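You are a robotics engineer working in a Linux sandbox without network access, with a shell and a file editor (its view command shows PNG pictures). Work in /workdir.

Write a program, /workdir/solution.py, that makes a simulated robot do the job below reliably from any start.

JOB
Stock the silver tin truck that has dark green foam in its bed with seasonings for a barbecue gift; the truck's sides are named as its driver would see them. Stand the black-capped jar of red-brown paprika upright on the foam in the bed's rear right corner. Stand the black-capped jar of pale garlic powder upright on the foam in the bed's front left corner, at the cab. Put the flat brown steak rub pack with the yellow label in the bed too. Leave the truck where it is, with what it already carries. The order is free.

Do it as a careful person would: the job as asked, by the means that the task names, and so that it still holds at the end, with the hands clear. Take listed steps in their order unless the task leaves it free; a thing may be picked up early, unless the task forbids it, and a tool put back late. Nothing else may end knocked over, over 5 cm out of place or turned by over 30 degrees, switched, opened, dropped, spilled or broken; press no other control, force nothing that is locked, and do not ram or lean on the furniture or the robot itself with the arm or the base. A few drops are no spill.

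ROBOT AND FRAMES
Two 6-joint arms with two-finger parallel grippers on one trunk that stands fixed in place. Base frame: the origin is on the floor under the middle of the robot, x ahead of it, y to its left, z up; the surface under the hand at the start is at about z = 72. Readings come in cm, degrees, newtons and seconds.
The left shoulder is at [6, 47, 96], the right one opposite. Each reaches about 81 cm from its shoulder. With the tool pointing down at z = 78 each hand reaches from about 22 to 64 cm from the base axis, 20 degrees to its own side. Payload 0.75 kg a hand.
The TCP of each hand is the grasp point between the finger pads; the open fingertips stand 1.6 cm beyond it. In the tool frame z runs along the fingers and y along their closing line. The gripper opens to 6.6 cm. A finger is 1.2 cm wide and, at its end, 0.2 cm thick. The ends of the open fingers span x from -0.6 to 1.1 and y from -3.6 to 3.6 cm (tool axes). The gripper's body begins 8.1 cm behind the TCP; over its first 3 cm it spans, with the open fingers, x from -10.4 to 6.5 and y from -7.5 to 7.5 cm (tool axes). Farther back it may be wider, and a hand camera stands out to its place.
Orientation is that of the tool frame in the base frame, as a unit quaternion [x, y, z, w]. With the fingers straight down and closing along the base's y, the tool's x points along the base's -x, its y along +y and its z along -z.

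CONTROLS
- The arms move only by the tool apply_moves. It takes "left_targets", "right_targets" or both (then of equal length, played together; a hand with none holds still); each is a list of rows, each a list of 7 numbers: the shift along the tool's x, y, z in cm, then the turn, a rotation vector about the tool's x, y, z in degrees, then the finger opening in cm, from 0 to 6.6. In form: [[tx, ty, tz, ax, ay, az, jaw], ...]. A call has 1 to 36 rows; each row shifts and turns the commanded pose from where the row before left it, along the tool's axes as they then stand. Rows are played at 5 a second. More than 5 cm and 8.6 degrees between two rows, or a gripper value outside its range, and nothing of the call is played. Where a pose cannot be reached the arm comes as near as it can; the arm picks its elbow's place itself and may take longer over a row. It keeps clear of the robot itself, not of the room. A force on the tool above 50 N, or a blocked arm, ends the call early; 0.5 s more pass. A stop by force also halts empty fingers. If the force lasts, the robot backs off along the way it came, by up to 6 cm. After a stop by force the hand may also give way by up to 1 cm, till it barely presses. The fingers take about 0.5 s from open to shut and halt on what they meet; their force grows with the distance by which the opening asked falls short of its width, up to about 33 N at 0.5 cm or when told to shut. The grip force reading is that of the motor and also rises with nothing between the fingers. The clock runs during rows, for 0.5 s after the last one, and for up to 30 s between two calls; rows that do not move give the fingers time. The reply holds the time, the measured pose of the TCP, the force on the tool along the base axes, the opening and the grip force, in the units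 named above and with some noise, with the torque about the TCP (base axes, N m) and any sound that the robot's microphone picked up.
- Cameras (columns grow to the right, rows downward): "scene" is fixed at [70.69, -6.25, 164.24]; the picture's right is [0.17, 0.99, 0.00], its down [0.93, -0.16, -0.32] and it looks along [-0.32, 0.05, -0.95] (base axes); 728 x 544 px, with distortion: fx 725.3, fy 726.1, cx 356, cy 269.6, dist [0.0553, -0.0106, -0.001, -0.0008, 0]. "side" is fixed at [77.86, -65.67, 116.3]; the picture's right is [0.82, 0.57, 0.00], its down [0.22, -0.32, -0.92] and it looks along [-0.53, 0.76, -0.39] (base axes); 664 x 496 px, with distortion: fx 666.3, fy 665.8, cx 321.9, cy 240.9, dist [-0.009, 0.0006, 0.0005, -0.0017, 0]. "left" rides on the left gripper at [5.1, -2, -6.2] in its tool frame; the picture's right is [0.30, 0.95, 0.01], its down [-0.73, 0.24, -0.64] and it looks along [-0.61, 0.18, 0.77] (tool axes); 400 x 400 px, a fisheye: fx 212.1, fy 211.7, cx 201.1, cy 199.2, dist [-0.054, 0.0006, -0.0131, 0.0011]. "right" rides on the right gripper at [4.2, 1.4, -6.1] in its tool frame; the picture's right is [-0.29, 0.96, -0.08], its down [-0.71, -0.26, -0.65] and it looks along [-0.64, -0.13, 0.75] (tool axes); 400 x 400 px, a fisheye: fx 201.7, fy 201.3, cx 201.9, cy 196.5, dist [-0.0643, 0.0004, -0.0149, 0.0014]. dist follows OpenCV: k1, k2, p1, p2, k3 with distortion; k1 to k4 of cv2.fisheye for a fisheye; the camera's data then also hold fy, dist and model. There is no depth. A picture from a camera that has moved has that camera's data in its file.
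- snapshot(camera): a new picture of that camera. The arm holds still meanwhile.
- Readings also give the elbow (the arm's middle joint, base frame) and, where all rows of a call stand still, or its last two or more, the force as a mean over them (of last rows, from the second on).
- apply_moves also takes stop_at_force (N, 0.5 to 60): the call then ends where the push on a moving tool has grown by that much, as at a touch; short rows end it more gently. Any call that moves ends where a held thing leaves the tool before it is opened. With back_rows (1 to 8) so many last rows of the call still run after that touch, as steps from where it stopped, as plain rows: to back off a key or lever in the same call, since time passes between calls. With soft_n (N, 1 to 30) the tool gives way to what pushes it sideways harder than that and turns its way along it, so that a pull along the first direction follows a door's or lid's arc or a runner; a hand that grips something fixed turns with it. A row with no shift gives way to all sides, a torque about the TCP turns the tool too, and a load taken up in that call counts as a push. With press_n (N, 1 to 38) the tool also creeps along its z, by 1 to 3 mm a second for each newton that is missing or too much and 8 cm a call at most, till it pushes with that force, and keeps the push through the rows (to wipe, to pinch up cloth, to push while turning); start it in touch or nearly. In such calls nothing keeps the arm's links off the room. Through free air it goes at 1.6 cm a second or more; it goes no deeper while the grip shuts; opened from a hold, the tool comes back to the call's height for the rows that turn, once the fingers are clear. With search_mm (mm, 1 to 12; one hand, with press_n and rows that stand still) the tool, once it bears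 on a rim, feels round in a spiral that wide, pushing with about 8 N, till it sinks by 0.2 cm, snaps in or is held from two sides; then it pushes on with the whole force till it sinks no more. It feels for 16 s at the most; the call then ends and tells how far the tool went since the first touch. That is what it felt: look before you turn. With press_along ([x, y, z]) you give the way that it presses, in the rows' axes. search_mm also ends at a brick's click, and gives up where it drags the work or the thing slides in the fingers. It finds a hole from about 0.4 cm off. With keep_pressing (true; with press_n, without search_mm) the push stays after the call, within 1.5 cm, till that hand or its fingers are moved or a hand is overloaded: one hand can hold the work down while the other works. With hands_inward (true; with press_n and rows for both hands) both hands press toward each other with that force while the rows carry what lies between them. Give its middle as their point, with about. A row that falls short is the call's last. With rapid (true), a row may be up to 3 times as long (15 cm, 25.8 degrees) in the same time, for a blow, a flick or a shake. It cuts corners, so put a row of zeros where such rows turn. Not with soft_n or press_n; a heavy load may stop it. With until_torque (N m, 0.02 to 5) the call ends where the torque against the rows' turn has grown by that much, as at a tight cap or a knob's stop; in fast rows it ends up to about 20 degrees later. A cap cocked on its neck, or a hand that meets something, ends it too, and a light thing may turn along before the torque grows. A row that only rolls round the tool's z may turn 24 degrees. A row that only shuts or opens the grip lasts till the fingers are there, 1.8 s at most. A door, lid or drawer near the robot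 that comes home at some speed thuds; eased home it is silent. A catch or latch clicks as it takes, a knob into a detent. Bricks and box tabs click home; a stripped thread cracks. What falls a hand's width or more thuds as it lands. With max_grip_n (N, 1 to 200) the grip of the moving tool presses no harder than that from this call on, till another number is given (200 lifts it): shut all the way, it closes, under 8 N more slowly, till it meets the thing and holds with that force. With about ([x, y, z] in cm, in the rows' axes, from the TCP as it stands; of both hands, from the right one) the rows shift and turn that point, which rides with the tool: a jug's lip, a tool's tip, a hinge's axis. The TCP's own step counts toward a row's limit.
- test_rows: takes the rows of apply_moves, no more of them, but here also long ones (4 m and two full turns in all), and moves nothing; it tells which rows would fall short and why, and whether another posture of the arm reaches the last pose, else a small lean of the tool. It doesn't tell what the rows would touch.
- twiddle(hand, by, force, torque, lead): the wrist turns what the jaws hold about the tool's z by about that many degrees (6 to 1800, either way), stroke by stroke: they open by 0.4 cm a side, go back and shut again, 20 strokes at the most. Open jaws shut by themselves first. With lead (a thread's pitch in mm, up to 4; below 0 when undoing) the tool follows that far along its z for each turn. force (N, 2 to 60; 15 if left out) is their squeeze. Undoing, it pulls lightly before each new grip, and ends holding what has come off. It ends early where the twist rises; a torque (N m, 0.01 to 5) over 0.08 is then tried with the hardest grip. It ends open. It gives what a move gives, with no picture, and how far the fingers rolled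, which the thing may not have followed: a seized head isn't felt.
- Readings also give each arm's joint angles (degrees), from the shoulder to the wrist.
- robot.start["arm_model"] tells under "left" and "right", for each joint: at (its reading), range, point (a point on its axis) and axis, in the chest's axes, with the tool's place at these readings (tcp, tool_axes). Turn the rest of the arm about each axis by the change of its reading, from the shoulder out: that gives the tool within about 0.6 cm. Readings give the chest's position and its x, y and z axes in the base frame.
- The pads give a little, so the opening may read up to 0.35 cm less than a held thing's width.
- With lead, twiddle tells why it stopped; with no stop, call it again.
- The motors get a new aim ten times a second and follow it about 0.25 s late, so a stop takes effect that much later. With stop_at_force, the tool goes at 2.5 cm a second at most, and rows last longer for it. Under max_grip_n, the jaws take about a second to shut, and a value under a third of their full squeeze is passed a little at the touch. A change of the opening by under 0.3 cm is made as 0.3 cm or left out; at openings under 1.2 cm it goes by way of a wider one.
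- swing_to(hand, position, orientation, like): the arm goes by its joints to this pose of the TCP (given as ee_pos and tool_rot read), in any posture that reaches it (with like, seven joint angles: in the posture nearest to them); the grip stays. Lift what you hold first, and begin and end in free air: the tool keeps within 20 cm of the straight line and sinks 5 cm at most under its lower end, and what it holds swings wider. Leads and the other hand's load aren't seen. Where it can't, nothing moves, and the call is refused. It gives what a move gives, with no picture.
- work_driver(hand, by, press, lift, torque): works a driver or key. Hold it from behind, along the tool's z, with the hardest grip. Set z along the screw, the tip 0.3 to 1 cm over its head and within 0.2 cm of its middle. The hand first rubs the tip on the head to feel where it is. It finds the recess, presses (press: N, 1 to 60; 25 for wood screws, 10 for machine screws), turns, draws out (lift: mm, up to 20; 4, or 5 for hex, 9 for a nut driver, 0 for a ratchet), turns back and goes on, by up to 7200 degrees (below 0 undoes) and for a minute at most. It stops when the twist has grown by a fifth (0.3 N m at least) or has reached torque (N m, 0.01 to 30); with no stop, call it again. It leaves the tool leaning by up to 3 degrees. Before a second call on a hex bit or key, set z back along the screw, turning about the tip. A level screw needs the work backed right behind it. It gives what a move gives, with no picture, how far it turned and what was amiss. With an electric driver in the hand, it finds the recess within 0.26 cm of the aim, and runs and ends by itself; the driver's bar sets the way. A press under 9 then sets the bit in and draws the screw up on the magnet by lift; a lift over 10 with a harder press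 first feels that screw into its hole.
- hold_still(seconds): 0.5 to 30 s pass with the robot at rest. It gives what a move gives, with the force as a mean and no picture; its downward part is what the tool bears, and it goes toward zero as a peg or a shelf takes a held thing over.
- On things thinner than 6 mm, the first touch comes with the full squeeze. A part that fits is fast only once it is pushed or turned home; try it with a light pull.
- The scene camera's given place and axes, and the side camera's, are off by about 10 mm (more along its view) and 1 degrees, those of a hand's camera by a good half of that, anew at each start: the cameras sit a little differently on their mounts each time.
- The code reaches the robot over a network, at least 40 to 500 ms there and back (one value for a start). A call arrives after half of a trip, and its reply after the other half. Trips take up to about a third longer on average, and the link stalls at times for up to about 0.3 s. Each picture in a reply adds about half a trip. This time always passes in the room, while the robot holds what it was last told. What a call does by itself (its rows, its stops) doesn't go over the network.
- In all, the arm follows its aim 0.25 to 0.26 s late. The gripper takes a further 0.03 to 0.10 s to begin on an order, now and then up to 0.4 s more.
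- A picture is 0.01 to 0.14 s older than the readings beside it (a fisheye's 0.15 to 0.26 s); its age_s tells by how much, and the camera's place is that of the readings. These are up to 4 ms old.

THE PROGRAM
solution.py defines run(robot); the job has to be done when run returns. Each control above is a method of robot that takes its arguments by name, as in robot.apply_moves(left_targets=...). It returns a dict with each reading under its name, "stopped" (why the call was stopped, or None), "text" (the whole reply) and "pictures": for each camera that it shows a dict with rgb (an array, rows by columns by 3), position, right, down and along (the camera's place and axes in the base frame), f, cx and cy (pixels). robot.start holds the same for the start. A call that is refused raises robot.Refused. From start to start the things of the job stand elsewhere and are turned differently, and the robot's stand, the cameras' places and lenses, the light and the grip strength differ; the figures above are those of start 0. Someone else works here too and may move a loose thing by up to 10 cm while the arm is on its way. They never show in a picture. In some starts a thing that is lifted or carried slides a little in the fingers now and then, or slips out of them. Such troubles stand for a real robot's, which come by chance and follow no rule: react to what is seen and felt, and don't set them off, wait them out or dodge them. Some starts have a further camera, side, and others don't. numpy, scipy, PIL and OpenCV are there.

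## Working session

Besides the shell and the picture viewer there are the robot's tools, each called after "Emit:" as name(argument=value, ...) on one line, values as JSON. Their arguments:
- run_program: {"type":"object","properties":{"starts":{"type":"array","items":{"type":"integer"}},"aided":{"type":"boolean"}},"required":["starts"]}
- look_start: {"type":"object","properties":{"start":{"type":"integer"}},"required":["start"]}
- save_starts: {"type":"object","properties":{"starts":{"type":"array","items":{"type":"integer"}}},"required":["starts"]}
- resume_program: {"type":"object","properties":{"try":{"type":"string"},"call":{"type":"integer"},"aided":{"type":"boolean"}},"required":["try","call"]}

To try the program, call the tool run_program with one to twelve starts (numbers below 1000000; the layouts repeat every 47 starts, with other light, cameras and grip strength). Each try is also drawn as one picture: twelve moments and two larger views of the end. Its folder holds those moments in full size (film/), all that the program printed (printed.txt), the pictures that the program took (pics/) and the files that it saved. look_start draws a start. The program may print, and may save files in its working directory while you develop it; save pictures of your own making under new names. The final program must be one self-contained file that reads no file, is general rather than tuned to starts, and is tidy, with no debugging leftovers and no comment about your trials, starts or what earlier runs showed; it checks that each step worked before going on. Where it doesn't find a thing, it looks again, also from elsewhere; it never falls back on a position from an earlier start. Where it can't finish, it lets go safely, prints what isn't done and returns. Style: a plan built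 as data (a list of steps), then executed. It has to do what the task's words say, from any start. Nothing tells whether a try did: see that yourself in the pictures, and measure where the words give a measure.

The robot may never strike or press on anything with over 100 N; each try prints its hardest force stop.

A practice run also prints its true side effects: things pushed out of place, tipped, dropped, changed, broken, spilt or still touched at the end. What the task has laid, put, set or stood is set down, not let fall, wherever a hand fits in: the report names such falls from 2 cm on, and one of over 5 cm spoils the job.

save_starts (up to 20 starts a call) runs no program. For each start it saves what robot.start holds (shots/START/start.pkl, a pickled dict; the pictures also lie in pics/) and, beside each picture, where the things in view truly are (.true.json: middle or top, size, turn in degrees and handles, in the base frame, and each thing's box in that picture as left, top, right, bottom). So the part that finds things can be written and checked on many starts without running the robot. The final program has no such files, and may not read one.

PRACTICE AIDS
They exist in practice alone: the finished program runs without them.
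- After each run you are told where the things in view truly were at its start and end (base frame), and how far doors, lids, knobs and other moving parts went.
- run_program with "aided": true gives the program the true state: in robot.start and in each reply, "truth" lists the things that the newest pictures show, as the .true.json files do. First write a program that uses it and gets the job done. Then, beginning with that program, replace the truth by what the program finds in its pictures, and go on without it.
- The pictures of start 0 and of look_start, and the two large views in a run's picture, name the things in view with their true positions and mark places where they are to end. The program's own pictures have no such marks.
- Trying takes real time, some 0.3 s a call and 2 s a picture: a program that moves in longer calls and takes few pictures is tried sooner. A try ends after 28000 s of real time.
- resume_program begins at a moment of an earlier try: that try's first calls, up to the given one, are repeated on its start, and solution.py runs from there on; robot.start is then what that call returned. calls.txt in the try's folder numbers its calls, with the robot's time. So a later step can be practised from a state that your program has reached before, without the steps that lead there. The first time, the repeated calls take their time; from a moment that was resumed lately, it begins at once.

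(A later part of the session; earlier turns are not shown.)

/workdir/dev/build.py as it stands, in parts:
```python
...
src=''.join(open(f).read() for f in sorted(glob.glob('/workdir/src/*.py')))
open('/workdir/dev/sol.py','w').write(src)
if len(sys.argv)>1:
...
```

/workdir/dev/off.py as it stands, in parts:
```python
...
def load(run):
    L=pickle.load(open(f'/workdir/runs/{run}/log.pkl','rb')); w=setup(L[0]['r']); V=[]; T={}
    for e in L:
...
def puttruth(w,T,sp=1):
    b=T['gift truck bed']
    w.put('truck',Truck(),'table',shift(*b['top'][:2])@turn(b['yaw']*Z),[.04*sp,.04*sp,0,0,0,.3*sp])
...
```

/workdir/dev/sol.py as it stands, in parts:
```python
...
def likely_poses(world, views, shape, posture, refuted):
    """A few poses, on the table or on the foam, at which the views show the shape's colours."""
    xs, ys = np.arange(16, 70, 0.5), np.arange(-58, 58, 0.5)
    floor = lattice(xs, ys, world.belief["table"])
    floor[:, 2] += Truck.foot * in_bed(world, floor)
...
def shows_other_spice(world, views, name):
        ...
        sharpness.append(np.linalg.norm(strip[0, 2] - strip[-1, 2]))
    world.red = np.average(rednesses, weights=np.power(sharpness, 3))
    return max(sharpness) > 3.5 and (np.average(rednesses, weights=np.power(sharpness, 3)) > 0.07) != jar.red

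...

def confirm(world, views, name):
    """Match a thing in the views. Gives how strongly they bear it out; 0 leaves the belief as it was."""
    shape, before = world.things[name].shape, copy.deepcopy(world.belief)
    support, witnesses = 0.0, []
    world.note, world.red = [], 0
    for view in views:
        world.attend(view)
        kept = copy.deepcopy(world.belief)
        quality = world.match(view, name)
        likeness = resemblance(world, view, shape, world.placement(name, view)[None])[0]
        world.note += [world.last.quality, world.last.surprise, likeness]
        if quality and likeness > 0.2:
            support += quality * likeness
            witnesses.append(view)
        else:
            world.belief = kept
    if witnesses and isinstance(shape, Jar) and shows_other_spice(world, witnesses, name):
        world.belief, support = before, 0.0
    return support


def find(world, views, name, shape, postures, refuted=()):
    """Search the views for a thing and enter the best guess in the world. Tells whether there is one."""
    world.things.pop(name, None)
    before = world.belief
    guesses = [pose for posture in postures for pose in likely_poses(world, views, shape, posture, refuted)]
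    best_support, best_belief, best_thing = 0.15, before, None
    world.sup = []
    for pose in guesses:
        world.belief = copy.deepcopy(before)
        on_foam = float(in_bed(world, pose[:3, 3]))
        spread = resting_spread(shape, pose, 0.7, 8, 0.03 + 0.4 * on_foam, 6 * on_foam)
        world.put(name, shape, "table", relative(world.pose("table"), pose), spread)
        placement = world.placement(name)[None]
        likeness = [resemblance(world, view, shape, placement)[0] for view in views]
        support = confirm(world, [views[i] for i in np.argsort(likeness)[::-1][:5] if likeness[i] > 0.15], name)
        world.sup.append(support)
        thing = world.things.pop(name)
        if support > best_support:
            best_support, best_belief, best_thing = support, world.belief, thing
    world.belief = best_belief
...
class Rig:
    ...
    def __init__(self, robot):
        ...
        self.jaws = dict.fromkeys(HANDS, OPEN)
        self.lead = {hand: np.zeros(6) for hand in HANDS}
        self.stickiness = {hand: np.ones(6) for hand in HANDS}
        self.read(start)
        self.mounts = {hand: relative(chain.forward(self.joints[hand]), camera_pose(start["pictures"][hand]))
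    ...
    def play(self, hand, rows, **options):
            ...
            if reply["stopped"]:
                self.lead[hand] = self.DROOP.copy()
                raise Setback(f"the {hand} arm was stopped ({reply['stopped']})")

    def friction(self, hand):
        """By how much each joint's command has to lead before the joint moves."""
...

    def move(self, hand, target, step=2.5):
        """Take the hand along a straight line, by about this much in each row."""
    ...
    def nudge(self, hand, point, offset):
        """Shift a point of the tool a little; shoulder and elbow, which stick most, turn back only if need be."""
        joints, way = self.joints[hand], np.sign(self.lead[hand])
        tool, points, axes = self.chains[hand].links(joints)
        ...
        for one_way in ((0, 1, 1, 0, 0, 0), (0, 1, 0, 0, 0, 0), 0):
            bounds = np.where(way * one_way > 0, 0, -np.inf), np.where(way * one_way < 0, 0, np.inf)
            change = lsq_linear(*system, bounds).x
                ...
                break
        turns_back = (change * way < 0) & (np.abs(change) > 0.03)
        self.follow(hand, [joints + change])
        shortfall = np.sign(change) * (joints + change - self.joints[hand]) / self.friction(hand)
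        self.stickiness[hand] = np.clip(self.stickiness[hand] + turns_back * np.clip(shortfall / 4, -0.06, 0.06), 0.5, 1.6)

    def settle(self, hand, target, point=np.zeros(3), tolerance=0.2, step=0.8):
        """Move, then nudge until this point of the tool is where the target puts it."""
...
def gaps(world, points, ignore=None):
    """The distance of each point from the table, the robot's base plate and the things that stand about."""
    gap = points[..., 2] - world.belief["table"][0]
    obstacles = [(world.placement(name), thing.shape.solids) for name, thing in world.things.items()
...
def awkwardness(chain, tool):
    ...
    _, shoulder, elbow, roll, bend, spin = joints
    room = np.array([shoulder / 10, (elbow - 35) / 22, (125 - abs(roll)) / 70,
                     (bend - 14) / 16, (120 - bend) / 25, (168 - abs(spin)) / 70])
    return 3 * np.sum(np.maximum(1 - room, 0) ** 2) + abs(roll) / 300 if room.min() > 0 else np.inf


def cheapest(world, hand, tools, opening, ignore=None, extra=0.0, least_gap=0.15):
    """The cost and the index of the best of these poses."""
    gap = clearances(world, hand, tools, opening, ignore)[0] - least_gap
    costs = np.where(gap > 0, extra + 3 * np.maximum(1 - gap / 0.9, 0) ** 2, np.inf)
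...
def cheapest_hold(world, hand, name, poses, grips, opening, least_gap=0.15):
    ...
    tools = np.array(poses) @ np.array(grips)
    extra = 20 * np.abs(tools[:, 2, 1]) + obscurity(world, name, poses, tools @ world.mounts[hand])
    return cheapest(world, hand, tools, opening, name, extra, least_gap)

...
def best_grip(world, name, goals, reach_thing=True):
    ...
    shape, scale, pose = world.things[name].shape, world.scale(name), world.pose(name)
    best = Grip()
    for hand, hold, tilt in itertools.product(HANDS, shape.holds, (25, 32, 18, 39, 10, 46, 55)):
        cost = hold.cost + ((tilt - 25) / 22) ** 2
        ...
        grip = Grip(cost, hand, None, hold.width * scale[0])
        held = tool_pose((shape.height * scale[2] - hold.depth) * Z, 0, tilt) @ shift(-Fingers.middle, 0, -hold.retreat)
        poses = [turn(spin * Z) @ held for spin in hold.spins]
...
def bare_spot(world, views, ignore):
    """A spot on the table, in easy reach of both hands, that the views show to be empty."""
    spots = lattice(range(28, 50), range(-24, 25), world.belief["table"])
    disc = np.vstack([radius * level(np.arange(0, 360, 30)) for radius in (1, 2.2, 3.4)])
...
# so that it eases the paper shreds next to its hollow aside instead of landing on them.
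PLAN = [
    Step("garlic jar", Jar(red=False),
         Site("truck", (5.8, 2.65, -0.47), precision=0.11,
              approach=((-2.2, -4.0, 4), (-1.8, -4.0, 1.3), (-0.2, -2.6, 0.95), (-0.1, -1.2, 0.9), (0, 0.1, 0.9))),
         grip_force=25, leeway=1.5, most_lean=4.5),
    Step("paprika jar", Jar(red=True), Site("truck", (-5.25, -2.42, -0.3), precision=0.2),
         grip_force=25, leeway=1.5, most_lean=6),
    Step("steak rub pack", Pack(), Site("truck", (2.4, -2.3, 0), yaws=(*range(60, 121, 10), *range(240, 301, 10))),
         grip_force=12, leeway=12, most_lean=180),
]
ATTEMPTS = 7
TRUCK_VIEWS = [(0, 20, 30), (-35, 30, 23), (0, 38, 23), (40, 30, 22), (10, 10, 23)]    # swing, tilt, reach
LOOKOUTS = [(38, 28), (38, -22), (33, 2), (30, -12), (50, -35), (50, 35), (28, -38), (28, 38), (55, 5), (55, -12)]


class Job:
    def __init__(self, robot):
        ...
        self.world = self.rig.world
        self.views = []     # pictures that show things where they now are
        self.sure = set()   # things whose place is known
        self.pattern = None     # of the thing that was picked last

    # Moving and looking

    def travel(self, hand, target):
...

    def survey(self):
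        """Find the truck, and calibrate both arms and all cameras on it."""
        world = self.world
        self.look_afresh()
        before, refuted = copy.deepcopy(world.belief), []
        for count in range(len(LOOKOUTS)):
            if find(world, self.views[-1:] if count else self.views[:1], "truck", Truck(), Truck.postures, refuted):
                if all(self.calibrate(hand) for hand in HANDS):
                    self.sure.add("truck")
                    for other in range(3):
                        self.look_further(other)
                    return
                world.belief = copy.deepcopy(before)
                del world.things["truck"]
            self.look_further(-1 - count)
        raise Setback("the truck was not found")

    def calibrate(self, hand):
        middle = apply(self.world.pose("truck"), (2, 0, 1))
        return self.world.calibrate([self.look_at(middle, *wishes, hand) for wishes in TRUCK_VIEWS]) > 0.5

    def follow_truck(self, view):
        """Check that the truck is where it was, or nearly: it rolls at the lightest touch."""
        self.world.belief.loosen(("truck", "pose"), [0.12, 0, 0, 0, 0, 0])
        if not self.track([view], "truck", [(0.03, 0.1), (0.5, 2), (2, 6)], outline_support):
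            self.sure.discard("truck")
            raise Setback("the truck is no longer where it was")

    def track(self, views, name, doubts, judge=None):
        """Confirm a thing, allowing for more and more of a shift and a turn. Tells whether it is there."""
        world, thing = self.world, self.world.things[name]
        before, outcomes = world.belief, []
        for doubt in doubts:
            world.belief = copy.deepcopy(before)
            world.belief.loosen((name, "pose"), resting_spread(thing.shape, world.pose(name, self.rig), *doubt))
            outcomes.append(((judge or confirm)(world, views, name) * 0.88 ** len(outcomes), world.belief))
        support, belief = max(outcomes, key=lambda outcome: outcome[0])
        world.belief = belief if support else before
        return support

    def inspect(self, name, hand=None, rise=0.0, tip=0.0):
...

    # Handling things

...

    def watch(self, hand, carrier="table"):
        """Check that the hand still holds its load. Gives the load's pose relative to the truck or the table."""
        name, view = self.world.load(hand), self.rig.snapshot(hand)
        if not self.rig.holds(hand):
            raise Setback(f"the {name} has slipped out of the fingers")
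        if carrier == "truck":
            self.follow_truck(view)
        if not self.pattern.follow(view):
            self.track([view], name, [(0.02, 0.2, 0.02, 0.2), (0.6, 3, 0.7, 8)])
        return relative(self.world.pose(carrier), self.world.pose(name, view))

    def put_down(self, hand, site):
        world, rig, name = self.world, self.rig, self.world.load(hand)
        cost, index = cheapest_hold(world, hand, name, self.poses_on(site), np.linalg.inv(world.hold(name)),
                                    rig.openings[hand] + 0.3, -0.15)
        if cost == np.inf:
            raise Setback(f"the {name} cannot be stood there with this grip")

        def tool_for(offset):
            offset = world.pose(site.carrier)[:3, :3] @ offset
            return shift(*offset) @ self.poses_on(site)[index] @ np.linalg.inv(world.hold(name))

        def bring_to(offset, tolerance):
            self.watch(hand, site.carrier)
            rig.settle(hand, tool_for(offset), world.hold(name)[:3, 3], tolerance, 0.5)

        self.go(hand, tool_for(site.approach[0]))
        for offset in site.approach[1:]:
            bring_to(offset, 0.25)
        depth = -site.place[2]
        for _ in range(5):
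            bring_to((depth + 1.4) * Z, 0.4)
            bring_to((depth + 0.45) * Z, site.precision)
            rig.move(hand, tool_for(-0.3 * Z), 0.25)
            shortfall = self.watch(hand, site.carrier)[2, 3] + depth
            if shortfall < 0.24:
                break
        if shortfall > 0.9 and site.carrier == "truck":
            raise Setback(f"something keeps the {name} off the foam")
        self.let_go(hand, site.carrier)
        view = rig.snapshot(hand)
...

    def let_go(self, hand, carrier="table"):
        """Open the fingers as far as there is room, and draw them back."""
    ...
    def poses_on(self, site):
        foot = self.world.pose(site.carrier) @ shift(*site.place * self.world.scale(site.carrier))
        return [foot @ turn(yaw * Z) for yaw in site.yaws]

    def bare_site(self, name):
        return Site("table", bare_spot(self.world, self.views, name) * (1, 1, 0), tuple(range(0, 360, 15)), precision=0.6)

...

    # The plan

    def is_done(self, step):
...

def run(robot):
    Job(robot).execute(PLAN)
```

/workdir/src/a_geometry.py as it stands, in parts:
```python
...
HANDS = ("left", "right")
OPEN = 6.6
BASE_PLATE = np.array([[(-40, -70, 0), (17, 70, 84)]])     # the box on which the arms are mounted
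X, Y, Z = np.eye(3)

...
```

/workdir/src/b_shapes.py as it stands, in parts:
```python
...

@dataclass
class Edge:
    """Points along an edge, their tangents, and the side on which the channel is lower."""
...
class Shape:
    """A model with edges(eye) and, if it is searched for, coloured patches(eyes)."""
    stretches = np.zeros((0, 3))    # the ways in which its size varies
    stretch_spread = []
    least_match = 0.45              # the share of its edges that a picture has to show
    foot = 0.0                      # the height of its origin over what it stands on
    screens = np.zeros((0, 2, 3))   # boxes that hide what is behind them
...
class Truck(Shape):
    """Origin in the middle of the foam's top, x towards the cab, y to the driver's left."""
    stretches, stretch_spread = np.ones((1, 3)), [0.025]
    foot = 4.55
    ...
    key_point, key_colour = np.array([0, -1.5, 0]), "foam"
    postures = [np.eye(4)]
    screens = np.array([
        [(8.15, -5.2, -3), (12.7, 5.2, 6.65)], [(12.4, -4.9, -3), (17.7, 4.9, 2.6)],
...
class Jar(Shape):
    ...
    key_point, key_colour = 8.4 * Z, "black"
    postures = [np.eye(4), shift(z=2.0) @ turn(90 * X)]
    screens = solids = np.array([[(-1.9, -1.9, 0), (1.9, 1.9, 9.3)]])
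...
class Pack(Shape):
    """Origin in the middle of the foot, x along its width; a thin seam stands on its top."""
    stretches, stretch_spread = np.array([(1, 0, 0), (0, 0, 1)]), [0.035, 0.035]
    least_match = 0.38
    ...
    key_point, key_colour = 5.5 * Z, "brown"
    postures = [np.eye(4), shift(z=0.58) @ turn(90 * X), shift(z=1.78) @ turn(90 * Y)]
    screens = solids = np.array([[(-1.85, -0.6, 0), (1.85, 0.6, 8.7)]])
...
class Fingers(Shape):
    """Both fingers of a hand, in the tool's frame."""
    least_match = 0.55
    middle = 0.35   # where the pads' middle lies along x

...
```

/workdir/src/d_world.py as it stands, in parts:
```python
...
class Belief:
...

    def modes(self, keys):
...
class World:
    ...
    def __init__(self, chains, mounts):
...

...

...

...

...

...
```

```bash
cd /workdir && cp -r src dev/src_011 && cat > /tmp/e1.py <<'E'
import sys; sys.path.insert(0,'/workdir/dev')
from ed import *
A,B,C,D,E_,F,G,H=[f'src/{n}.py' for n in 'a_geometry b_shapes c_view d_world e_finder f_rig g_planner h_job'.split()]
sub(A,'OPEN = 6.6\n','OPEN = 6.6\nTABLE_HEIGHT = 72.5     # in a workplace of the usual size\n')
# shapes
sub(B,'@dataclass\nclass Hold:','''UPRIGHT = np.eye(4)


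def lying(length, thickness, roll=0):
    """The pose of a thing that lies along y with its middle over the origin."""
    return shift(0, length / 2, thickness / 2) @ turn(90 * X) @ turn(roll * Z)


@dataclass
class Hold:''')
sub(B,'''    stretches = np.zeros((0, 3))    # the ways in which its size varies
    stretch_spread = []
''','''    stretches = np.zeros((0, 3))    # the ways in which its size varies
    stretch_spread = []
    grows_with_workplace = True
''')
sub(B,'np.ones((1, 3)), [0.025]','np.ones((1, 3)), [0.015]')
sub(B,'    postures = [np.eye(4)]\n','    postures = [UPRIGHT]\n')
sub(B,'postures = [np.eye(4), shift(z=2.0) @ turn(90 * X)]','postures = [UPRIGHT, lying(height, 4.0)]')
sub(B,'postures = [np.eye(4), shift(z=0.58) @ turn(90 * X), shift(z=1.78) @ turn(90 * Y)]','postures = [UPRIGHT, lying(height, 1.16), lying(height, 3.6, 90)]')
sub(B,'[0.035, 0.035]','[0.028, 0.028]')
sub(B,'    least_match = 0.55\n','    grows_with_workplace = False\n    least_match = 0.55\n')
# world
sub(D,'''    def modes(self, keys):''','''    def spread(self, key):
        return np.sqrt(self.cov[self.slots[key], self.slots[key]])

    def modes(self, keys):''')
sub(D,'''        self.belief.reset("table", [1.5], 72.0)
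''','''        self.belief.reset("workplace", [0.04])      # by what share it is larger than usual
        self.belief.reset("table", [0.8])
''')
sub(D,'''    def put(self, name, shape''','''    def best_of(self, trial, options, least=0.0):
        """Run the trial with each option on a copy of what is known. Keeps the best outcome and gives its score."""
        belief, things = self.belief, self.things
        best = 0.0, belief, things
        for option in options:
            self.belief, self.things = copy.deepcopy(belief), dict(things)
            if (score := trial(option)) > max(least, best[0]):
                best = score, self.belief, self.things
        score, self.belief, self.things = best
        return score

    def put(self, name, shape''')
between(D,'    def scale(self, name):','    def pose(self, name','''    def table_height(self):
        return TABLE_HEIGHT * (1 + self.belief["workplace"][0]) + self.belief["table"][0]

    def scale(self, name):
        if name == "table":
            return np.ones(3)
        shape = self.things[name].shape
        return 1 + self.belief["workplace"] * shape.grows_with_workplace + self.belief[name, "size"] @ shape.stretches

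''')
sub(D,'shift(z=self.belief["table"][0])','shift(z=self.table_height())')
sub(D,'''            return [name]
        if name in HANDS:''','''            return [name, "workplace"]
        if name in HANDS:''')
sub(D,'return [(name, "pose"), (name, "size")] +','return [(name, "pose"), (name, "size"), "workplace"] +')
sub(D,'fit = self.last = Fit(self, view, name)','fit = Fit(self, view, name)')
between(D,'        self.fq = self.last.quality','\n\nclass Fit:','''        orders = [views[first:] + views[:first] for first in range(len(views))]
        return self.best_of(lambda order: np.mean([self.match(view, "truck") for view in order]), orders, 0.5)
''')
sub(D,'        self.dbg = (pixels + offsets[:, None] * normals, normals, strength, misses)\n','')
sub(D,'        self.note = 0.0, shown.sum()\n','')
sub(D,'        self.note = 1 - fit.cost, fit.x * spread\n','')
sub(D,'0.05 * amounts]','0.22 * np.tanh(amounts) + 0.02 * amounts]')
sub(D,'1 - fit.cost > 0.45','1 - fit.cost > 0.42')
# finder
sub(E_,'floor = lattice(xs, ys, world.belief["table"])','floor = lattice(xs, ys, [world.table_height()])')
sub(E_,'np.arange(16, 70, 0.5), np.arange(-58, 58, 0.5)','np.arange(15, 74, 0.5), np.arange(-60, 60, 0.5)')
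sub(E_,'    world.red = np.average(rednesses, weights=np.power(sharpness, 3))\n','')
between(E_,'def confirm(',None,'''def confirm(world, views, name):
    """Match a thing in the views. Gives how strongly their edges and colours bear it out."""
    shape = world.things[name].shape

    def testimony(view):
        quality = world.match(view, name)
        likeness = resemblance(world, view, shape, world.placement(name, view)[None])[0]
        return quality * likeness * (likeness > 0.2)

    supports = []
    for view in views:
        world.attend(view)
        supports.append(world.best_of(testimony, [view]))
    witnesses = list(itertools.compress(views, supports))
    return 0.0 if witnesses and isinstance(shape, Jar) and shows_other_spice(world, witnesses, name) else sum(supports)


def suppose(world, name, shape, pose, slide):
    """Enter a thing that rests at about this pose."""
    on_foam = float(name != "truck" and in_bed(world, apply(pose, 4 * Z)))
    spread = resting_spread(shape, pose, slide, 8, 0.03 + 0.1 * (lean(pose) > 45) + 0.4 * on_foam, 6 * on_foam)
    world.put(name, shape, "table", relative(world.pose("table"), pose), spread)


def find(world, views, name, shape, refuted=()):
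    """Search the views for a thing and enter the best guess in the world. Gives its support, or 0."""
    def support(pose):
        suppose(world, name, shape, pose, 0.7)
        likeness = [resemblance(world, view, shape, world.placement(name)[None])[0] for view in views]
        return confirm(world, [views[i] for i in np.argsort(likeness)[::-1][:5] if likeness[i] > 0.15], name)

    world.things.pop(name, None)
    guesses = [pose for posture in shape.postures for pose in likely_poses(world, views, shape, posture, refuted)]
    return world.best_of(support, guesses, 0.15)


def find_truck(world, view):
    """Search a view for the truck, in workplaces of all the sizes that are still possible."""
    def support(step):
        world.belief.mean[world.belief.slots["workplace"]] += 0.033 * step
        return find(world, [view], "truck", Truck()) * 0.97 ** abs(step)

    reach = round(1.6 * world.belief.spread("workplace")[0] / 0.033)
    return world.best_of(support, range(-reach, reach + 1))
''')
# rig
sub(F,'''        self.lead = {hand: np.zeros(6) for hand in HANDS}
        self.stickiness = {hand: np.ones(6) for hand in HANDS}
''','''        self.ways = {hand: np.zeros(6) for hand in HANDS}     # in which each joint has turned last
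''')
sub(F,'self.lead[hand] = self.DROOP.copy()','self.ways[hand] = np.sign(self.DROOP)')
between(F,'    def friction(self, hand):','    def move(self','''    def command(self, hand, joints, ways):
        """The pose to ask for, so that joints which turn in these ways come to rest at these readings."""
        points = self.chains[hand].links(joints)[1]
        stretch = np.linalg.norm((points[4] - points[1])[:2])
        friction = (0.13, 0.27 + 0.019 * stretch, 0.45, 0.1, 0.16, 0.14)
        return self.chains[hand].forward(joints + ways * friction - self.DROOP)

    def follow(self, hand, path):
        """Lead the joints along a path of readings."""
        reached, ways = self.joints[hand], self.ways[hand]
        poses = [self.command(hand, reached, ways)]
        for joints in [*path, path[-1]]:
            moves = np.abs(joints - reached) > 0.03
            ways = np.where(moves, np.sign(joints - reached), ways)
            if len(poses) == 1:
                poses.append(self.command(hand, reached, ways))
            reached = np.where(moves, joints, reached)
            poses.append(self.command(hand, reached, ways))
        self.ways[hand] = ways
        self.play(hand, [row for a, b in zip(poses, poses[1:]) for row in rows_between(a, b, self.jaws[hand])])

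''')
sub(F,'joints, way = self.joints[hand], np.sign(self.lead[hand])','joints, ways = self.joints[hand], self.ways[hand]')
sub(F,'way * one_way','ways * one_way',0)
between(F,'        turns_back = (change','    def settle(','''        self.follow(hand, [joints + change])

''')
# planner
sub(G,'world.belief["table"][0]','world.table_height()',0)
sub(G,'range(-24, 25), world.belief["table"])','range(-24, 25), [world.table_height()])')
between(G,'    room = np.array([shoulder','\n\ndef cheapest(','''    room = np.array([shoulder / 10, (elbow - 35) / 22, (125 - abs(roll)) / 70,
                     (bend - 14) / 16, (120 - bend) / 25, (168 - abs(spin)) / 70])
    sound = np.all(room > (0, -0.5, 0, 0, 0, 0))
    return 3 * np.sum(np.maximum(1 - room, 0) ** 2) + abs(roll) / 300 if sound else np.inf
''')
sub(G,'''    extra = 20 * np.abs(tools[:, 2, 1]) + obscurity(world, name, poses, tools @ world.mounts[hand])
''','''    slant = np.degrees(np.arccos(np.clip(-tools[:, 2, 2], -1, 1)))
    extra = ((slant - 25) / 31) ** 2 + 20 * np.abs(tools[:, 2, 1])
    extra += obscurity(world, name, poses, tools @ world.mounts[hand])
''')
between(G,'    best = Grip()\n','        held = tool_pose(','''    tilts = (25, 32, 18, 39, 10, 46, 55) if lean(pose) < 45 else (-55, -65, -75, -90, 55, 65, 75, 90)
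    best = Grip()
    for hand, hold, tilt in itertools.product(HANDS, shape.holds, tilts):
        if hold.cost > best.cost:
            continue
        grip = Grip(hold.cost, hand, None, hold.width * scale[0])
''')
# job
sub(H,'world.belief["table"][0]','world.table_height()',0)
between(H,'@dataclass\nclass Site:','@dataclass\nclass Step:','''def turned(postures, yaws):
    """These postures, either way round, in each of these directions."""
    return [turn(yaw * Z) @ posture @ turn(flip * Z) for yaw in yaws for posture in postures for flip in (0, 180)]


@dataclass
class Site:
    """A place on the truck or the table, in its frame."""
    carrier: str
    place: tuple
    stances: list                               # the poses that a thing may have there
    precision: float
    approach: tuple = ((0, 0, 8), (0, 0, 3.5))  # where the thing passes on its way, relative to the place


''')
between(H,'PLAN = [','TRUCK_VIEWS','''PLAN = [
    Step("garlic jar", Jar(red=False),
         Site("truck", (5.8, 2.65, -0.47), turned([UPRIGHT], range(0, 180, 6)), precision=0.11,
              approach=((-2.2, -4, 8), (-1.8, -4, 1.5), (-0.2, -2.6, 1.05), (-0.1, -1.2, 1), (0, 0.1, 1))),
         grip_force=25, leeway=1.5, most_lean=4),
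    Step("paprika jar", Jar(red=True),
         Site("truck", (-5.25, -2.42, -0.3), turned([UPRIGHT], range(0, 180, 6)), precision=0.2),
         grip_force=25, leeway=1.5, most_lean=6),
    Step("steak rub pack", Pack(),
         Site("truck", (2.4, -2.3, 0), turned([UPRIGHT], range(60, 121, 10))
              + turned(Pack.postures[1:], (82, 90, 98, 262, 270, 278)), precision=0.3),
         grip_force=12, leeway=12, most_lean=180),
]
ATTEMPTS = 10
''')
between(H,'        self.views = []     #','\n    # Moving and looking','''        self.views = []         # pictures that show things where they now are
        self.sure = set()       # things whose place is known
        self.approved = set()   # things seen in their places since anything was last moved
        self.pattern = None     # of the thing that was picked last
        self.attempts = collections.Counter()
''')
between(H,'    def survey(self):','    # Handling things','''    def survey(self):
        """Find the truck, and calibrate both arms and all cameras on it."""
        def agreement(view):
            return find_truck(self.world, view) and all(self.calibrate(hand) for hand in HANDS)

        self.look_afresh()
        for count in range(len(LOOKOUTS)):
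            if self.world.best_of(agreement, [self.views[-1 if count else 0]]):
                self.sure.add("truck")
                for other in range(3):
                    self.look_further(other)
                return
            self.look_further(-1 - count)
        raise Setback("the truck was not found")

    def calibrate(self, hand):
        middle = apply(self.world.pose("truck"), (2, 0, 1))
        return self.world.calibrate([self.look_at(middle, *wishes, hand) for wishes in TRUCK_VIEWS])

    def follow_truck(self, view):
        """Check, in this view or else by the other cameras, where the truck is: it rolls at the lightest touch."""
        self.world.belief.loosen(("truck", "pose"), [0.2, 0, 0, 0, 0, 0])
        others = (self.rig.snapshot(camera) for camera in ("scene", *HANDS) if camera != view.camera)
        if not any(self.track([shot], "truck", [(0.03, 0.1), (0.5, 2), (2, 6)], outline_support, 0.55)
                   for shot in itertools.chain([view], others)):
            self.sure.discard("truck")
            raise Setback("the truck is no longer where it was")

    def track(self, views, name, doubts, judge, least=0.0):
        """Confirm a thing, allowing for more and more of a shift and a turn. Tells whether it is there."""
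        world = self.world
        shape, pose = world.things[name].shape, world.pose(name, self.rig)

        def support(option):
            (rank, doubt), order = option
            world.belief.loosen((name, "pose"), resting_spread(shape, pose, *doubt))
            return judge(world, order, name) * 0.88 ** rank

        world.attend(views[-1])
        return world.best_of(support, itertools.product(enumerate(doubts), itertools.permutations(views)), least)

    def inspect(self, name):
        """Look closely from two sides at where a thing should be. Tells whether it is there."""
        middle = apply(self.world.pose(name), 4.5 * Z)
        views = [self.look_at(middle, swing, 30, 19, name=name) for swing in (35, -35)]
        if not in_bed(self.world, middle):
            return self.track(views, name, [(0, 0), (1, 20)], confirm, 0.55)
        self.follow_truck(views[-1])
        return self.track(views, name, [(0.1, 2, 0.1, 1), (1, 20, 0.3, 6)], confirm, 0.3)

    def locate(self, step):
        """Find a thing in the pictures at hand, or else in more and more new ones."""
        world, name = self.world, step.name
        refuted = [world.pose(other) for other in self.sure - {"truck"}]
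        if name in world.things:
            last_seen = world.pose(name, self.rig)[:2, 3]
            self.look_afresh()
            for swing in (30, -30):
                self.look_at((*last_seen, world.table_height() + 4), swing, 20, 30)
        for count in range(len(LOOKOUTS)):
            before = world.belief
            if find(world, self.views, name, step.shape, refuted):
                guess, world.belief = world.pose(name), before    # only the close views are fit to measure it
                suppose(world, name, step.shape, guess, 0.4)
                if self.inspect(name):
                    self.sure.add(name)
                    return
                refuted += [guess] * (count % 2)
                del world.things[name]
            self.look_further(count + 3)
        raise Setback(f"the {name} was not found")

''')
between(H,'    def watch(self','    def let_go(','''    def watch(self, hand, carrier="table"):
        """Check that the hand still holds its load, and see how, and where the truck is if it goes there."""
        name, view = self.world.load(hand), self.rig.snapshot(hand)
        if not self.rig.holds(hand):
            raise Setback(f"the {name} has slipped out of the fingers")
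        if not self.pattern.follow(view):
            self.track([view], name, [(0.02, 0.2, 0.02, 0.2), (0.6, 3, 0.7, 8)], confirm)
        if carrier == "truck":
            self.follow_truck(view)

    def put_down(self, hand, site):
        world, rig, name = self.world, self.rig, self.world.load(hand)
        cost, index = cheapest_hold(world, hand, name, self.poses_on(site), np.linalg.inv(world.hold(name)),
                                    rig.openings[hand] + 0.3, -0.15)
        if cost == np.inf:
            raise Setback(f"the {name} cannot be put there with this grip")
        sole, depth = np.linalg.inv(site.stances[index])[:3, 3], -site.place[2]

        def tool_for(offset):
            offset = world.pose(site.carrier)[:3, :3] @ offset
            return shift(*offset) @ self.poses_on(site)[index] @ np.linalg.inv(world.hold(name))

        def bring_to(offset, tolerance):
            self.watch(hand, site.carrier)
            rig.settle(hand, tool_for(offset), apply(world.hold(name), sole), tolerance, 0.5)

        above = tool_for(site.approach[0])
        self.go(hand, raised(rig.chains[hand], above, above[2, 3]))
        for offset in site.approach[1:]:
            bring_to(offset, 0.25)
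        for _ in range(5):
            bring_to((depth + 1.4) * Z, 0.4)
            bring_to((depth + 0.5) * Z, site.precision)
            rig.move(hand, tool_for(-0.5 * Z), 0.25)
            self.watch(hand, site.carrier)
            shortfall = apply(world.pose(name, rig), sole)[2] - apply(self.poses_on(site)[index], sole)[2]
            if shortfall < site.precision + 0.2:
                break
        if shortfall > 0.9 and site.carrier == "truck":
            raise Setback(f"something keeps the {name} off the foam")
        self.let_go(hand, site.carrier)
        view = rig.snapshot(hand)
        if site.carrier == "truck":
            self.follow_truck(view)
        if not self.pattern.follow(view) and not self.inspect(name):
            raise Setback(f"the {name} did not stay where it was put")
        self.sure.add(name)

''')
sub(H,'return [foot @ turn(yaw * Z) for yaw in site.yaws]','return foot @ np.array(site.stances)')
sub(H,'''        return Site("table", bare_spot(self.world, self.views, name) * (1, 1, 0), tuple(range(0, 360, 15)), precision=0.6)''',
'''        spot = bare_spot(self.world, self.views, name) * (1, 1, 0)
        return Site("table", spot, turned([UPRIGHT], range(0, 180, 15)), precision=0.5)''')
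between(H,'    # The plan\n','\n\ndef run(robot)','''    def withdraw(self, hand):
        """Lower what the hand may still hold onto whatever is below, let go, and move out of the way."""
        if self.rig.holds(hand):
            tools = [shift(z=-drop) @ self.rig.tool(hand) for drop in np.arange(0, 50, 0.3)]
            touches = clearances(self.world, hand, tools, self.rig.openings[hand])[0] < 0
            self.rig.move(hand, tools[np.argmax(touches)], 0.5)
        if self.rig.jaws[hand] < OPEN:
            self.let_go(hand)
        self.park(hand)

    # The plan

    def is_done(self, step):
        """Whether a thing is known to be in its place. A slight lean matters less the more often it was mended."""
        if not self.sure >= {step.name, "truck"}:
            return False
        pose = self.world.pose(step.name)
        miss = relative(self.world.placement("truck"), pose)[:3, 3] - step.site.place
        return (in_bed(self.world, apply(pose, 4 * Z)) and np.linalg.norm(miss) < step.leeway
                and lean(pose) < step.most_lean + 0.6 * self.attempts[step.name])

    def review(self, step):
        if not self.inspect(step.name):
            self.sure.discard(step.name)
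            raise Setback(f"the {step.name} is no longer where it was put")
        if self.is_done(step):
            self.approved.add(step.name)

    def advance(self, step):
        """Do the next thing that this step needs."""
        self.free_hands()
        if "truck" not in self.sure:
            self.survey()
        elif step.name not in self.sure:
            self.locate(step)
        elif not self.is_done(step):
            self.attempts[step.name] += 1
            self.approved.clear()
            self.stock(step)
        else:
            self.review(step)

    def execute(self, plan):
        """First find all things, then take them to their places, then review them."""
        while steps := [s for s in plan if s.name not in self.approved and self.attempts[s.name] < ATTEMPTS]:
            step = min(steps, key=lambda s: (s.name in self.sure, self.is_done(s)))
            try:
                self.advance(step)
            except Setback as setback:
                self.attempts[step.name] += 1
                print(f"Setback: {setback}.")
        for hand in HANDS:
            try:
                self.withdraw(hand)
            except Setback as setback:
                print(f"Not done: the {hand} hand is not clear, as {setback}.")
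        for step in plan:
            if not self.is_done(step):
                print(f"Not done: the {step.name} is not in its place.")
''')
E
python3 /tmp/e1.py && python3 dev/build.py && python3 -c "
import sys; sys.path.insert(0,'dev'); import sol" && grep -n 'belief\["table"\]\|\.lead\|world\.last\|world\.note\|world\.sup' src/*.py
```

```text
src/d_world.py:103:        return TABLE_HEIGHT * (1 + self.belief["workplace"][0]) + self.belief["table"][0]
```

```bash
cd /workdir && cat > /tmp/e2.py <<'E'
import sys; sys.path.insert(0,'/workdir/dev')
from ed import *
D='src/d_world.py'
between(D,'        for option in options:\n','    def put(self','''        try:
            for option in options:
                self.belief, self.things = copy.deepcopy(belief), dict(things)
                if (score := trial(option)) > max(least, best[0]):
                    best = score, self.belief, self.things
        finally:
            score, self.belief, self.things = best
        return score

''')
E
python3 /tmp/e2.py; cat >> dev/ed.py <<'E'
A,B,C,D,E_,F,G,H=[f'src/{n}.py' for n in 'a_geometry b_shapes c_view d_world e_finder f_rig g_planner h_job'.split()]
E
cat > dev/hook.py <<'E'
import traceback
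_run=run
def run(robot):
    R=Recorder(robot); G=globals(); S=dict(job=None,notes=[],fits=[])
    def pr(*a): R.pr(f"{len(R.LOG)-1:3d} {R.last['time_s']:4.0f}",' '.join(f'{x:.2f}' if isinstance(x,float) else str(x) for x in a))
    G['pr']=pr
    def tru(n):
        T=R.T; w=S['job'].world
        if n not in w.things or 'truck' not in w.things or n=='truck': return ''
        P=relative(w.pose('truck'),w.pose(n,S['job'].rig)); o=f' est{P[:3,3]} ln{lean(P):.0f}'
        if n in T and 'gift truck bed' in T:
            b=T['gift truck bed']; t=T[n]; c=apply(np.linalg.inv(shift(*b['top'])@turn(b['yaw']*Z)),t['centre'])
            o+=f" err{apply(P,max(t['size'])/2*Z)-c} tilt{t['tilt']} low{t['foot_top_z'][0]-b['top'][2]:.1f}"+('' if t in R.truth else ' (old)')
        return o
    G['tru']=tru
    def dump(w): return copy.deepcopy((w.belief.__dict__,{n:(type(t.shape).__name__,t.shape.__dict__,t.carrier,t.pose) for n,t in w.things.items()}))
    def mark(w):
        e=[e for e in R.LOG if e['kind']=='snap'][-1]; e['world']=dump(w)
    def hook(o,n,pre=None,post=None):
        f=G[n] if o is None else getattr(o,n)
        def g(*a,**k):
            if pre: pre(*a,**k)
            r=f(*a,**k)
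            if post: post(r,*a,**k)
            return r
        G.__setitem__(n,g) if o is None else setattr(o,n,g)
    G['hook']=hook
    def notes():
        n,S['notes']=S['notes'],[]; return np.array(n)
    hook(Job,'__init__',post=lambda r,j,*a:S.update(job=j))
    for n in('survey','locate','pick','put_down','let_go','review'):
        hook(Job,n,pre=lambda j,*a,n=n,**k:pr('>',n,*[getattr(x,'name',getattr(x,'carrier',x)) for x in a[:2] if isinstance(x,(str,Step,Site))]))
    hook(Setback,'__init__',pre=lambda s,*a:pr('!!',*a))
    hook(Fit,'__init__',post=lambda r,f,*a:S.update(fit=f))
    hook(None,'least_squares',post=lambda r,*a,**k:S.update(ls=r))
    hook(World,'calibrate',post=lambda r,w,v:(pr('cal',v[0].camera,float(r),100*w.belief['workplace']),mark(w)))
    def fnd(r,w,v,n,*a):
        N=notes()
        if n=='truck': S.setdefault('ft',[]).append(r)
        else: pr('find',n[:3],N,tru(n))
    hook(None,'find',post=fnd)
    hook(None,'find_truck',post=lambda r,w,v:pr('find truck',np.array(S.pop('ft')),100*w.belief['workplace']))
    hook(None,'confirm',post=lambda r,*a:S['notes'].append(r))
    hook(None,'outline_support',post=lambda r,*a:S['notes'].append(S['fit'].quality))
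    hook(Rig,'snapshot',post=lambda r,g,c:R.LOG[-1].update(prior=dump(g.world)))
    def trk(r,j,v,n,*a,**k):
        N=notes(); mark(j.world)
        if n=='truck' and N[0]>.68 and r==N[0]: return
        pr('trk' if len(v)==1 else 'insp',n[:3],v[0].camera[0],float(r),N,tru(n),*([(100*(j.world.scale(n)-1))[[0,2]].round()] if len(v)>1 else []))
    hook(Job,'track',post=trk)
    def fol(r,p,v):
        f=S.pop('ls',None); mark(p.world)
        if f is None: return pr('pat none')
        pr('pat',p.name[:3],float(1-f.cost),np.round(f.x*(p.SLIP if p.world.things[p.name].carrier in HANDS else p.TIP),1) if np.abs(f.x).max()>.45 else '',tru(p.name))
    hook(Pattern,'follow',post=fol)
    hook(None,'best_grip',post=lambda r,w,n,g,**k:pr('grip',n[:3],'ideal' if k else '',float(r.cost),r.hand,*([round((180-lean(r.pose))*-np.sign(r.pose[2,0])),r.pose[2,3],r.width] if r.pose is not None else [])))
    hook(Rig,'nudge',pre=lambda g,h,p,o:S.setdefault('miss',[]).append(o))
    def stl(r,g,h,t,point=np.zeros(3),*a,**k): pr('settle',*[(10*m).round(1) for m in S.pop('miss',[])+[apply(t,point)-apply(g.tool(h),point)]])
    hook(Rig,'settle',post=stl)
    if 'extra' in G: G['extra'](R,S)
    try: _run(R)
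    except Exception: R.pr(traceback.format_exc()[-1200:]); print('CRASH')
    finally:
        for st in PLAN: pr('end',st.name[:3],tru(st.name))
        R.save()
E
python3 dev/build.py rec.py hook.py
cat > dev/r1.py <<'E'
"""replay survey+locate on logged views with the current code"""
from off import *
import sol
def replay(run):
    L=pickle.load(open(f'/workdir/runs/{run}/log.pkl','rb')); w=setup(L[0]['r']); T={}
    for e in L:
        for t in e['r'].get('truth',[]): T.setdefault(t['name'],t)
    V=[mkview(w,e['cam'],e['r']['pictures'][e['cam']],e['last']) for e in L if e['kind']=='snap'][:22]
    t=time.time(); w.attend(V[0]); r=find_truck(w,V[0]); o=f"{run} true{100*(T['gift truck bed']['size'][0]/15.65-1):.1f} find {r:.2f} {100*w.belief['workplace']} {time.time()-t:.0f}s"
    o+=f" cal {w.calibrate(V[3:8]):.2f} {w.calibrate(V[8:13]):.2f} {100*w.belief['workplace']} tab{w.table_height()-T['garlic jar']['foot_top_z'][0]:.2f}"; print(o)
    J=Job.__new__(Job); J.world=w; J.rig=None
    for k,st in enumerate(PLAN[::-1] if run<'012' else PLAN):
        n=st.name; b=w.belief; t=time.time(); r=find(w,V[:16+2*k],n,st.shape); g=w.pose(n); w.belief=b; suppose(w,n,st.shape,g,.4)
        r2=J.track(V[16+2*k:18+2*k],n,[(0,0),(1,20)],confirm,.3); B=T['gift truck bed']; t_=T[n]
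        c=apply(np.linalg.inv(shift(*B['top'])@turn(B['yaw']*Z)),t_['centre']); P=relative(w.pose('truck'),w.pose(n))
        nom=np.array([3.7,8.81] if k==0 else [4.05,8.97])
        print('  ',n[:3],f'{r:.2f} {r2:.2f}',apply(P,t_['size'][2]/2*Z)-c,(100*(w.scale(n)-1))[[0,2]].round(),(100*(np.array(t_['size'])[[0,2]]/nom-1)).round(),f'{time.time()-t:.0f}s')
for run in sys.argv[1:]: replay(run)
E
cd dev; export OMP_NUM_THREADS=1; (python3 r1.py 011_start0 011_start3 > o0 2>&1 &  python3 r1.py 011_start8 011_start1 > o1 2>&1; wait; cat o0 o1)
```

```text
011_start0 true-0.3 find 0.73 [-0.88] 6s cal 0.79 0.82 [-0.57] tab0.14
   ste 1.89 1.27 [0.46 0.06 0.2 ] [-7. -0.] [-3. -1.] 8s
   pap 2.98 1.34 [0.09 0.6  0.14] [-8. -8.] [-9. -9.] 5s
   gar 2.84 1.20 [ 0.42 -0.47  0.09] [-0.  0.] [-1. -1.] 5s
011_start3 true4.8 find 0.78 [4.67] 6s cal 0.88 0.84 [4.22] tab0.16
   ste 4.52 1.72 [-0.12 -0.08  0.14] [1. 7.] [0. 6.] 8s
   pap 1.94 1.06 [-0.15 -0.15 -0.1 ] [2. 4.] [4. 3.] 5s
   gar 3.58 1.07 [-0.04  0.08  0.01] [6. 5.] [4. 5.] 5s
011_start8 true4.8 find 0.74 [3.77] 5s cal 0.88 0.82 [3.65] tab-0.06
   ste 1.81 1.20 [-0.17 -0.26  0.06] [11.  8.] [5. 9.] 8s
   pap 2.23 1.40 [ 0.06 -0.17 -0.15] [-2. -1.] [-1. -2.] 5s
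   gar 2.39 1.25 [ 0.06 -0.03 -0.04] [5. 5.] [4. 5.] 5s
011_start1 true-2.9 find 0.67 [-2.06] 5s cal 0.77 0.78 [-2.38] tab-0.33
   ste 4.58 1.50 [0.06 0.24 0.29] [ 1. -0.] [ 0. -0.] 8s
   pap 2.80 1.46 [-0.03  0.1   0.37] [-10.  -9.] [ -9. -10.] 5s
   gar 4.63 1.16 [ 0.06 -0.34 -0.04] [-2. -1.] [-4. -3.] 5s
```

```bash
cd /workdir/dev && cp sol.py sol_a.py && cat > g1.py <<'E'
from off import *
import os
bad=0;n=0;E=[]
for s in sorted(int(x) for x in os.listdir('../shots')):
    r0=pickle.load(open(f'../shots/{s}/start.pkl','rb')); b=truth(s)['gift truck bed'][0]; k=(1+float(sys.argv[1]))/(b['size'][0]/15.65)
    p=dict(r0['pictures']['scene']); p['position']=k*np.array(p['position'])
    w=setup(r0); J={h:w.chains[h].posture(tool_pose((40,46*sd,102),-50*sd,12)) for h,sd in zip(HANDS,(1,-1))}
    v=View('scene',p,J,dict.fromkeys(HANDS,6.6)); w.attend(v)
    ok=find_truck(w,v); e=np.r_[w.pose('truck')[:3,3]-k*np.array(b['top']),wrap(bearing(w.pose('truck')[:,0])-b['yaw'])] if ok else np.full(4,99.)
    if np.abs(e).max()>4.5: print(s,round(ok,2),e)
    else: E.append(e)
print(sys.argv[1],len(E),np.mean(E,0),np.std(E,0))
E
export OMP_NUM_THREADS=1; (python3 g1.py 0.09 > o0 2>&1 &  python3 g1.py -0.09 > o1 2>&1 &) ; sleep 1
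```

```text
(no output)
```

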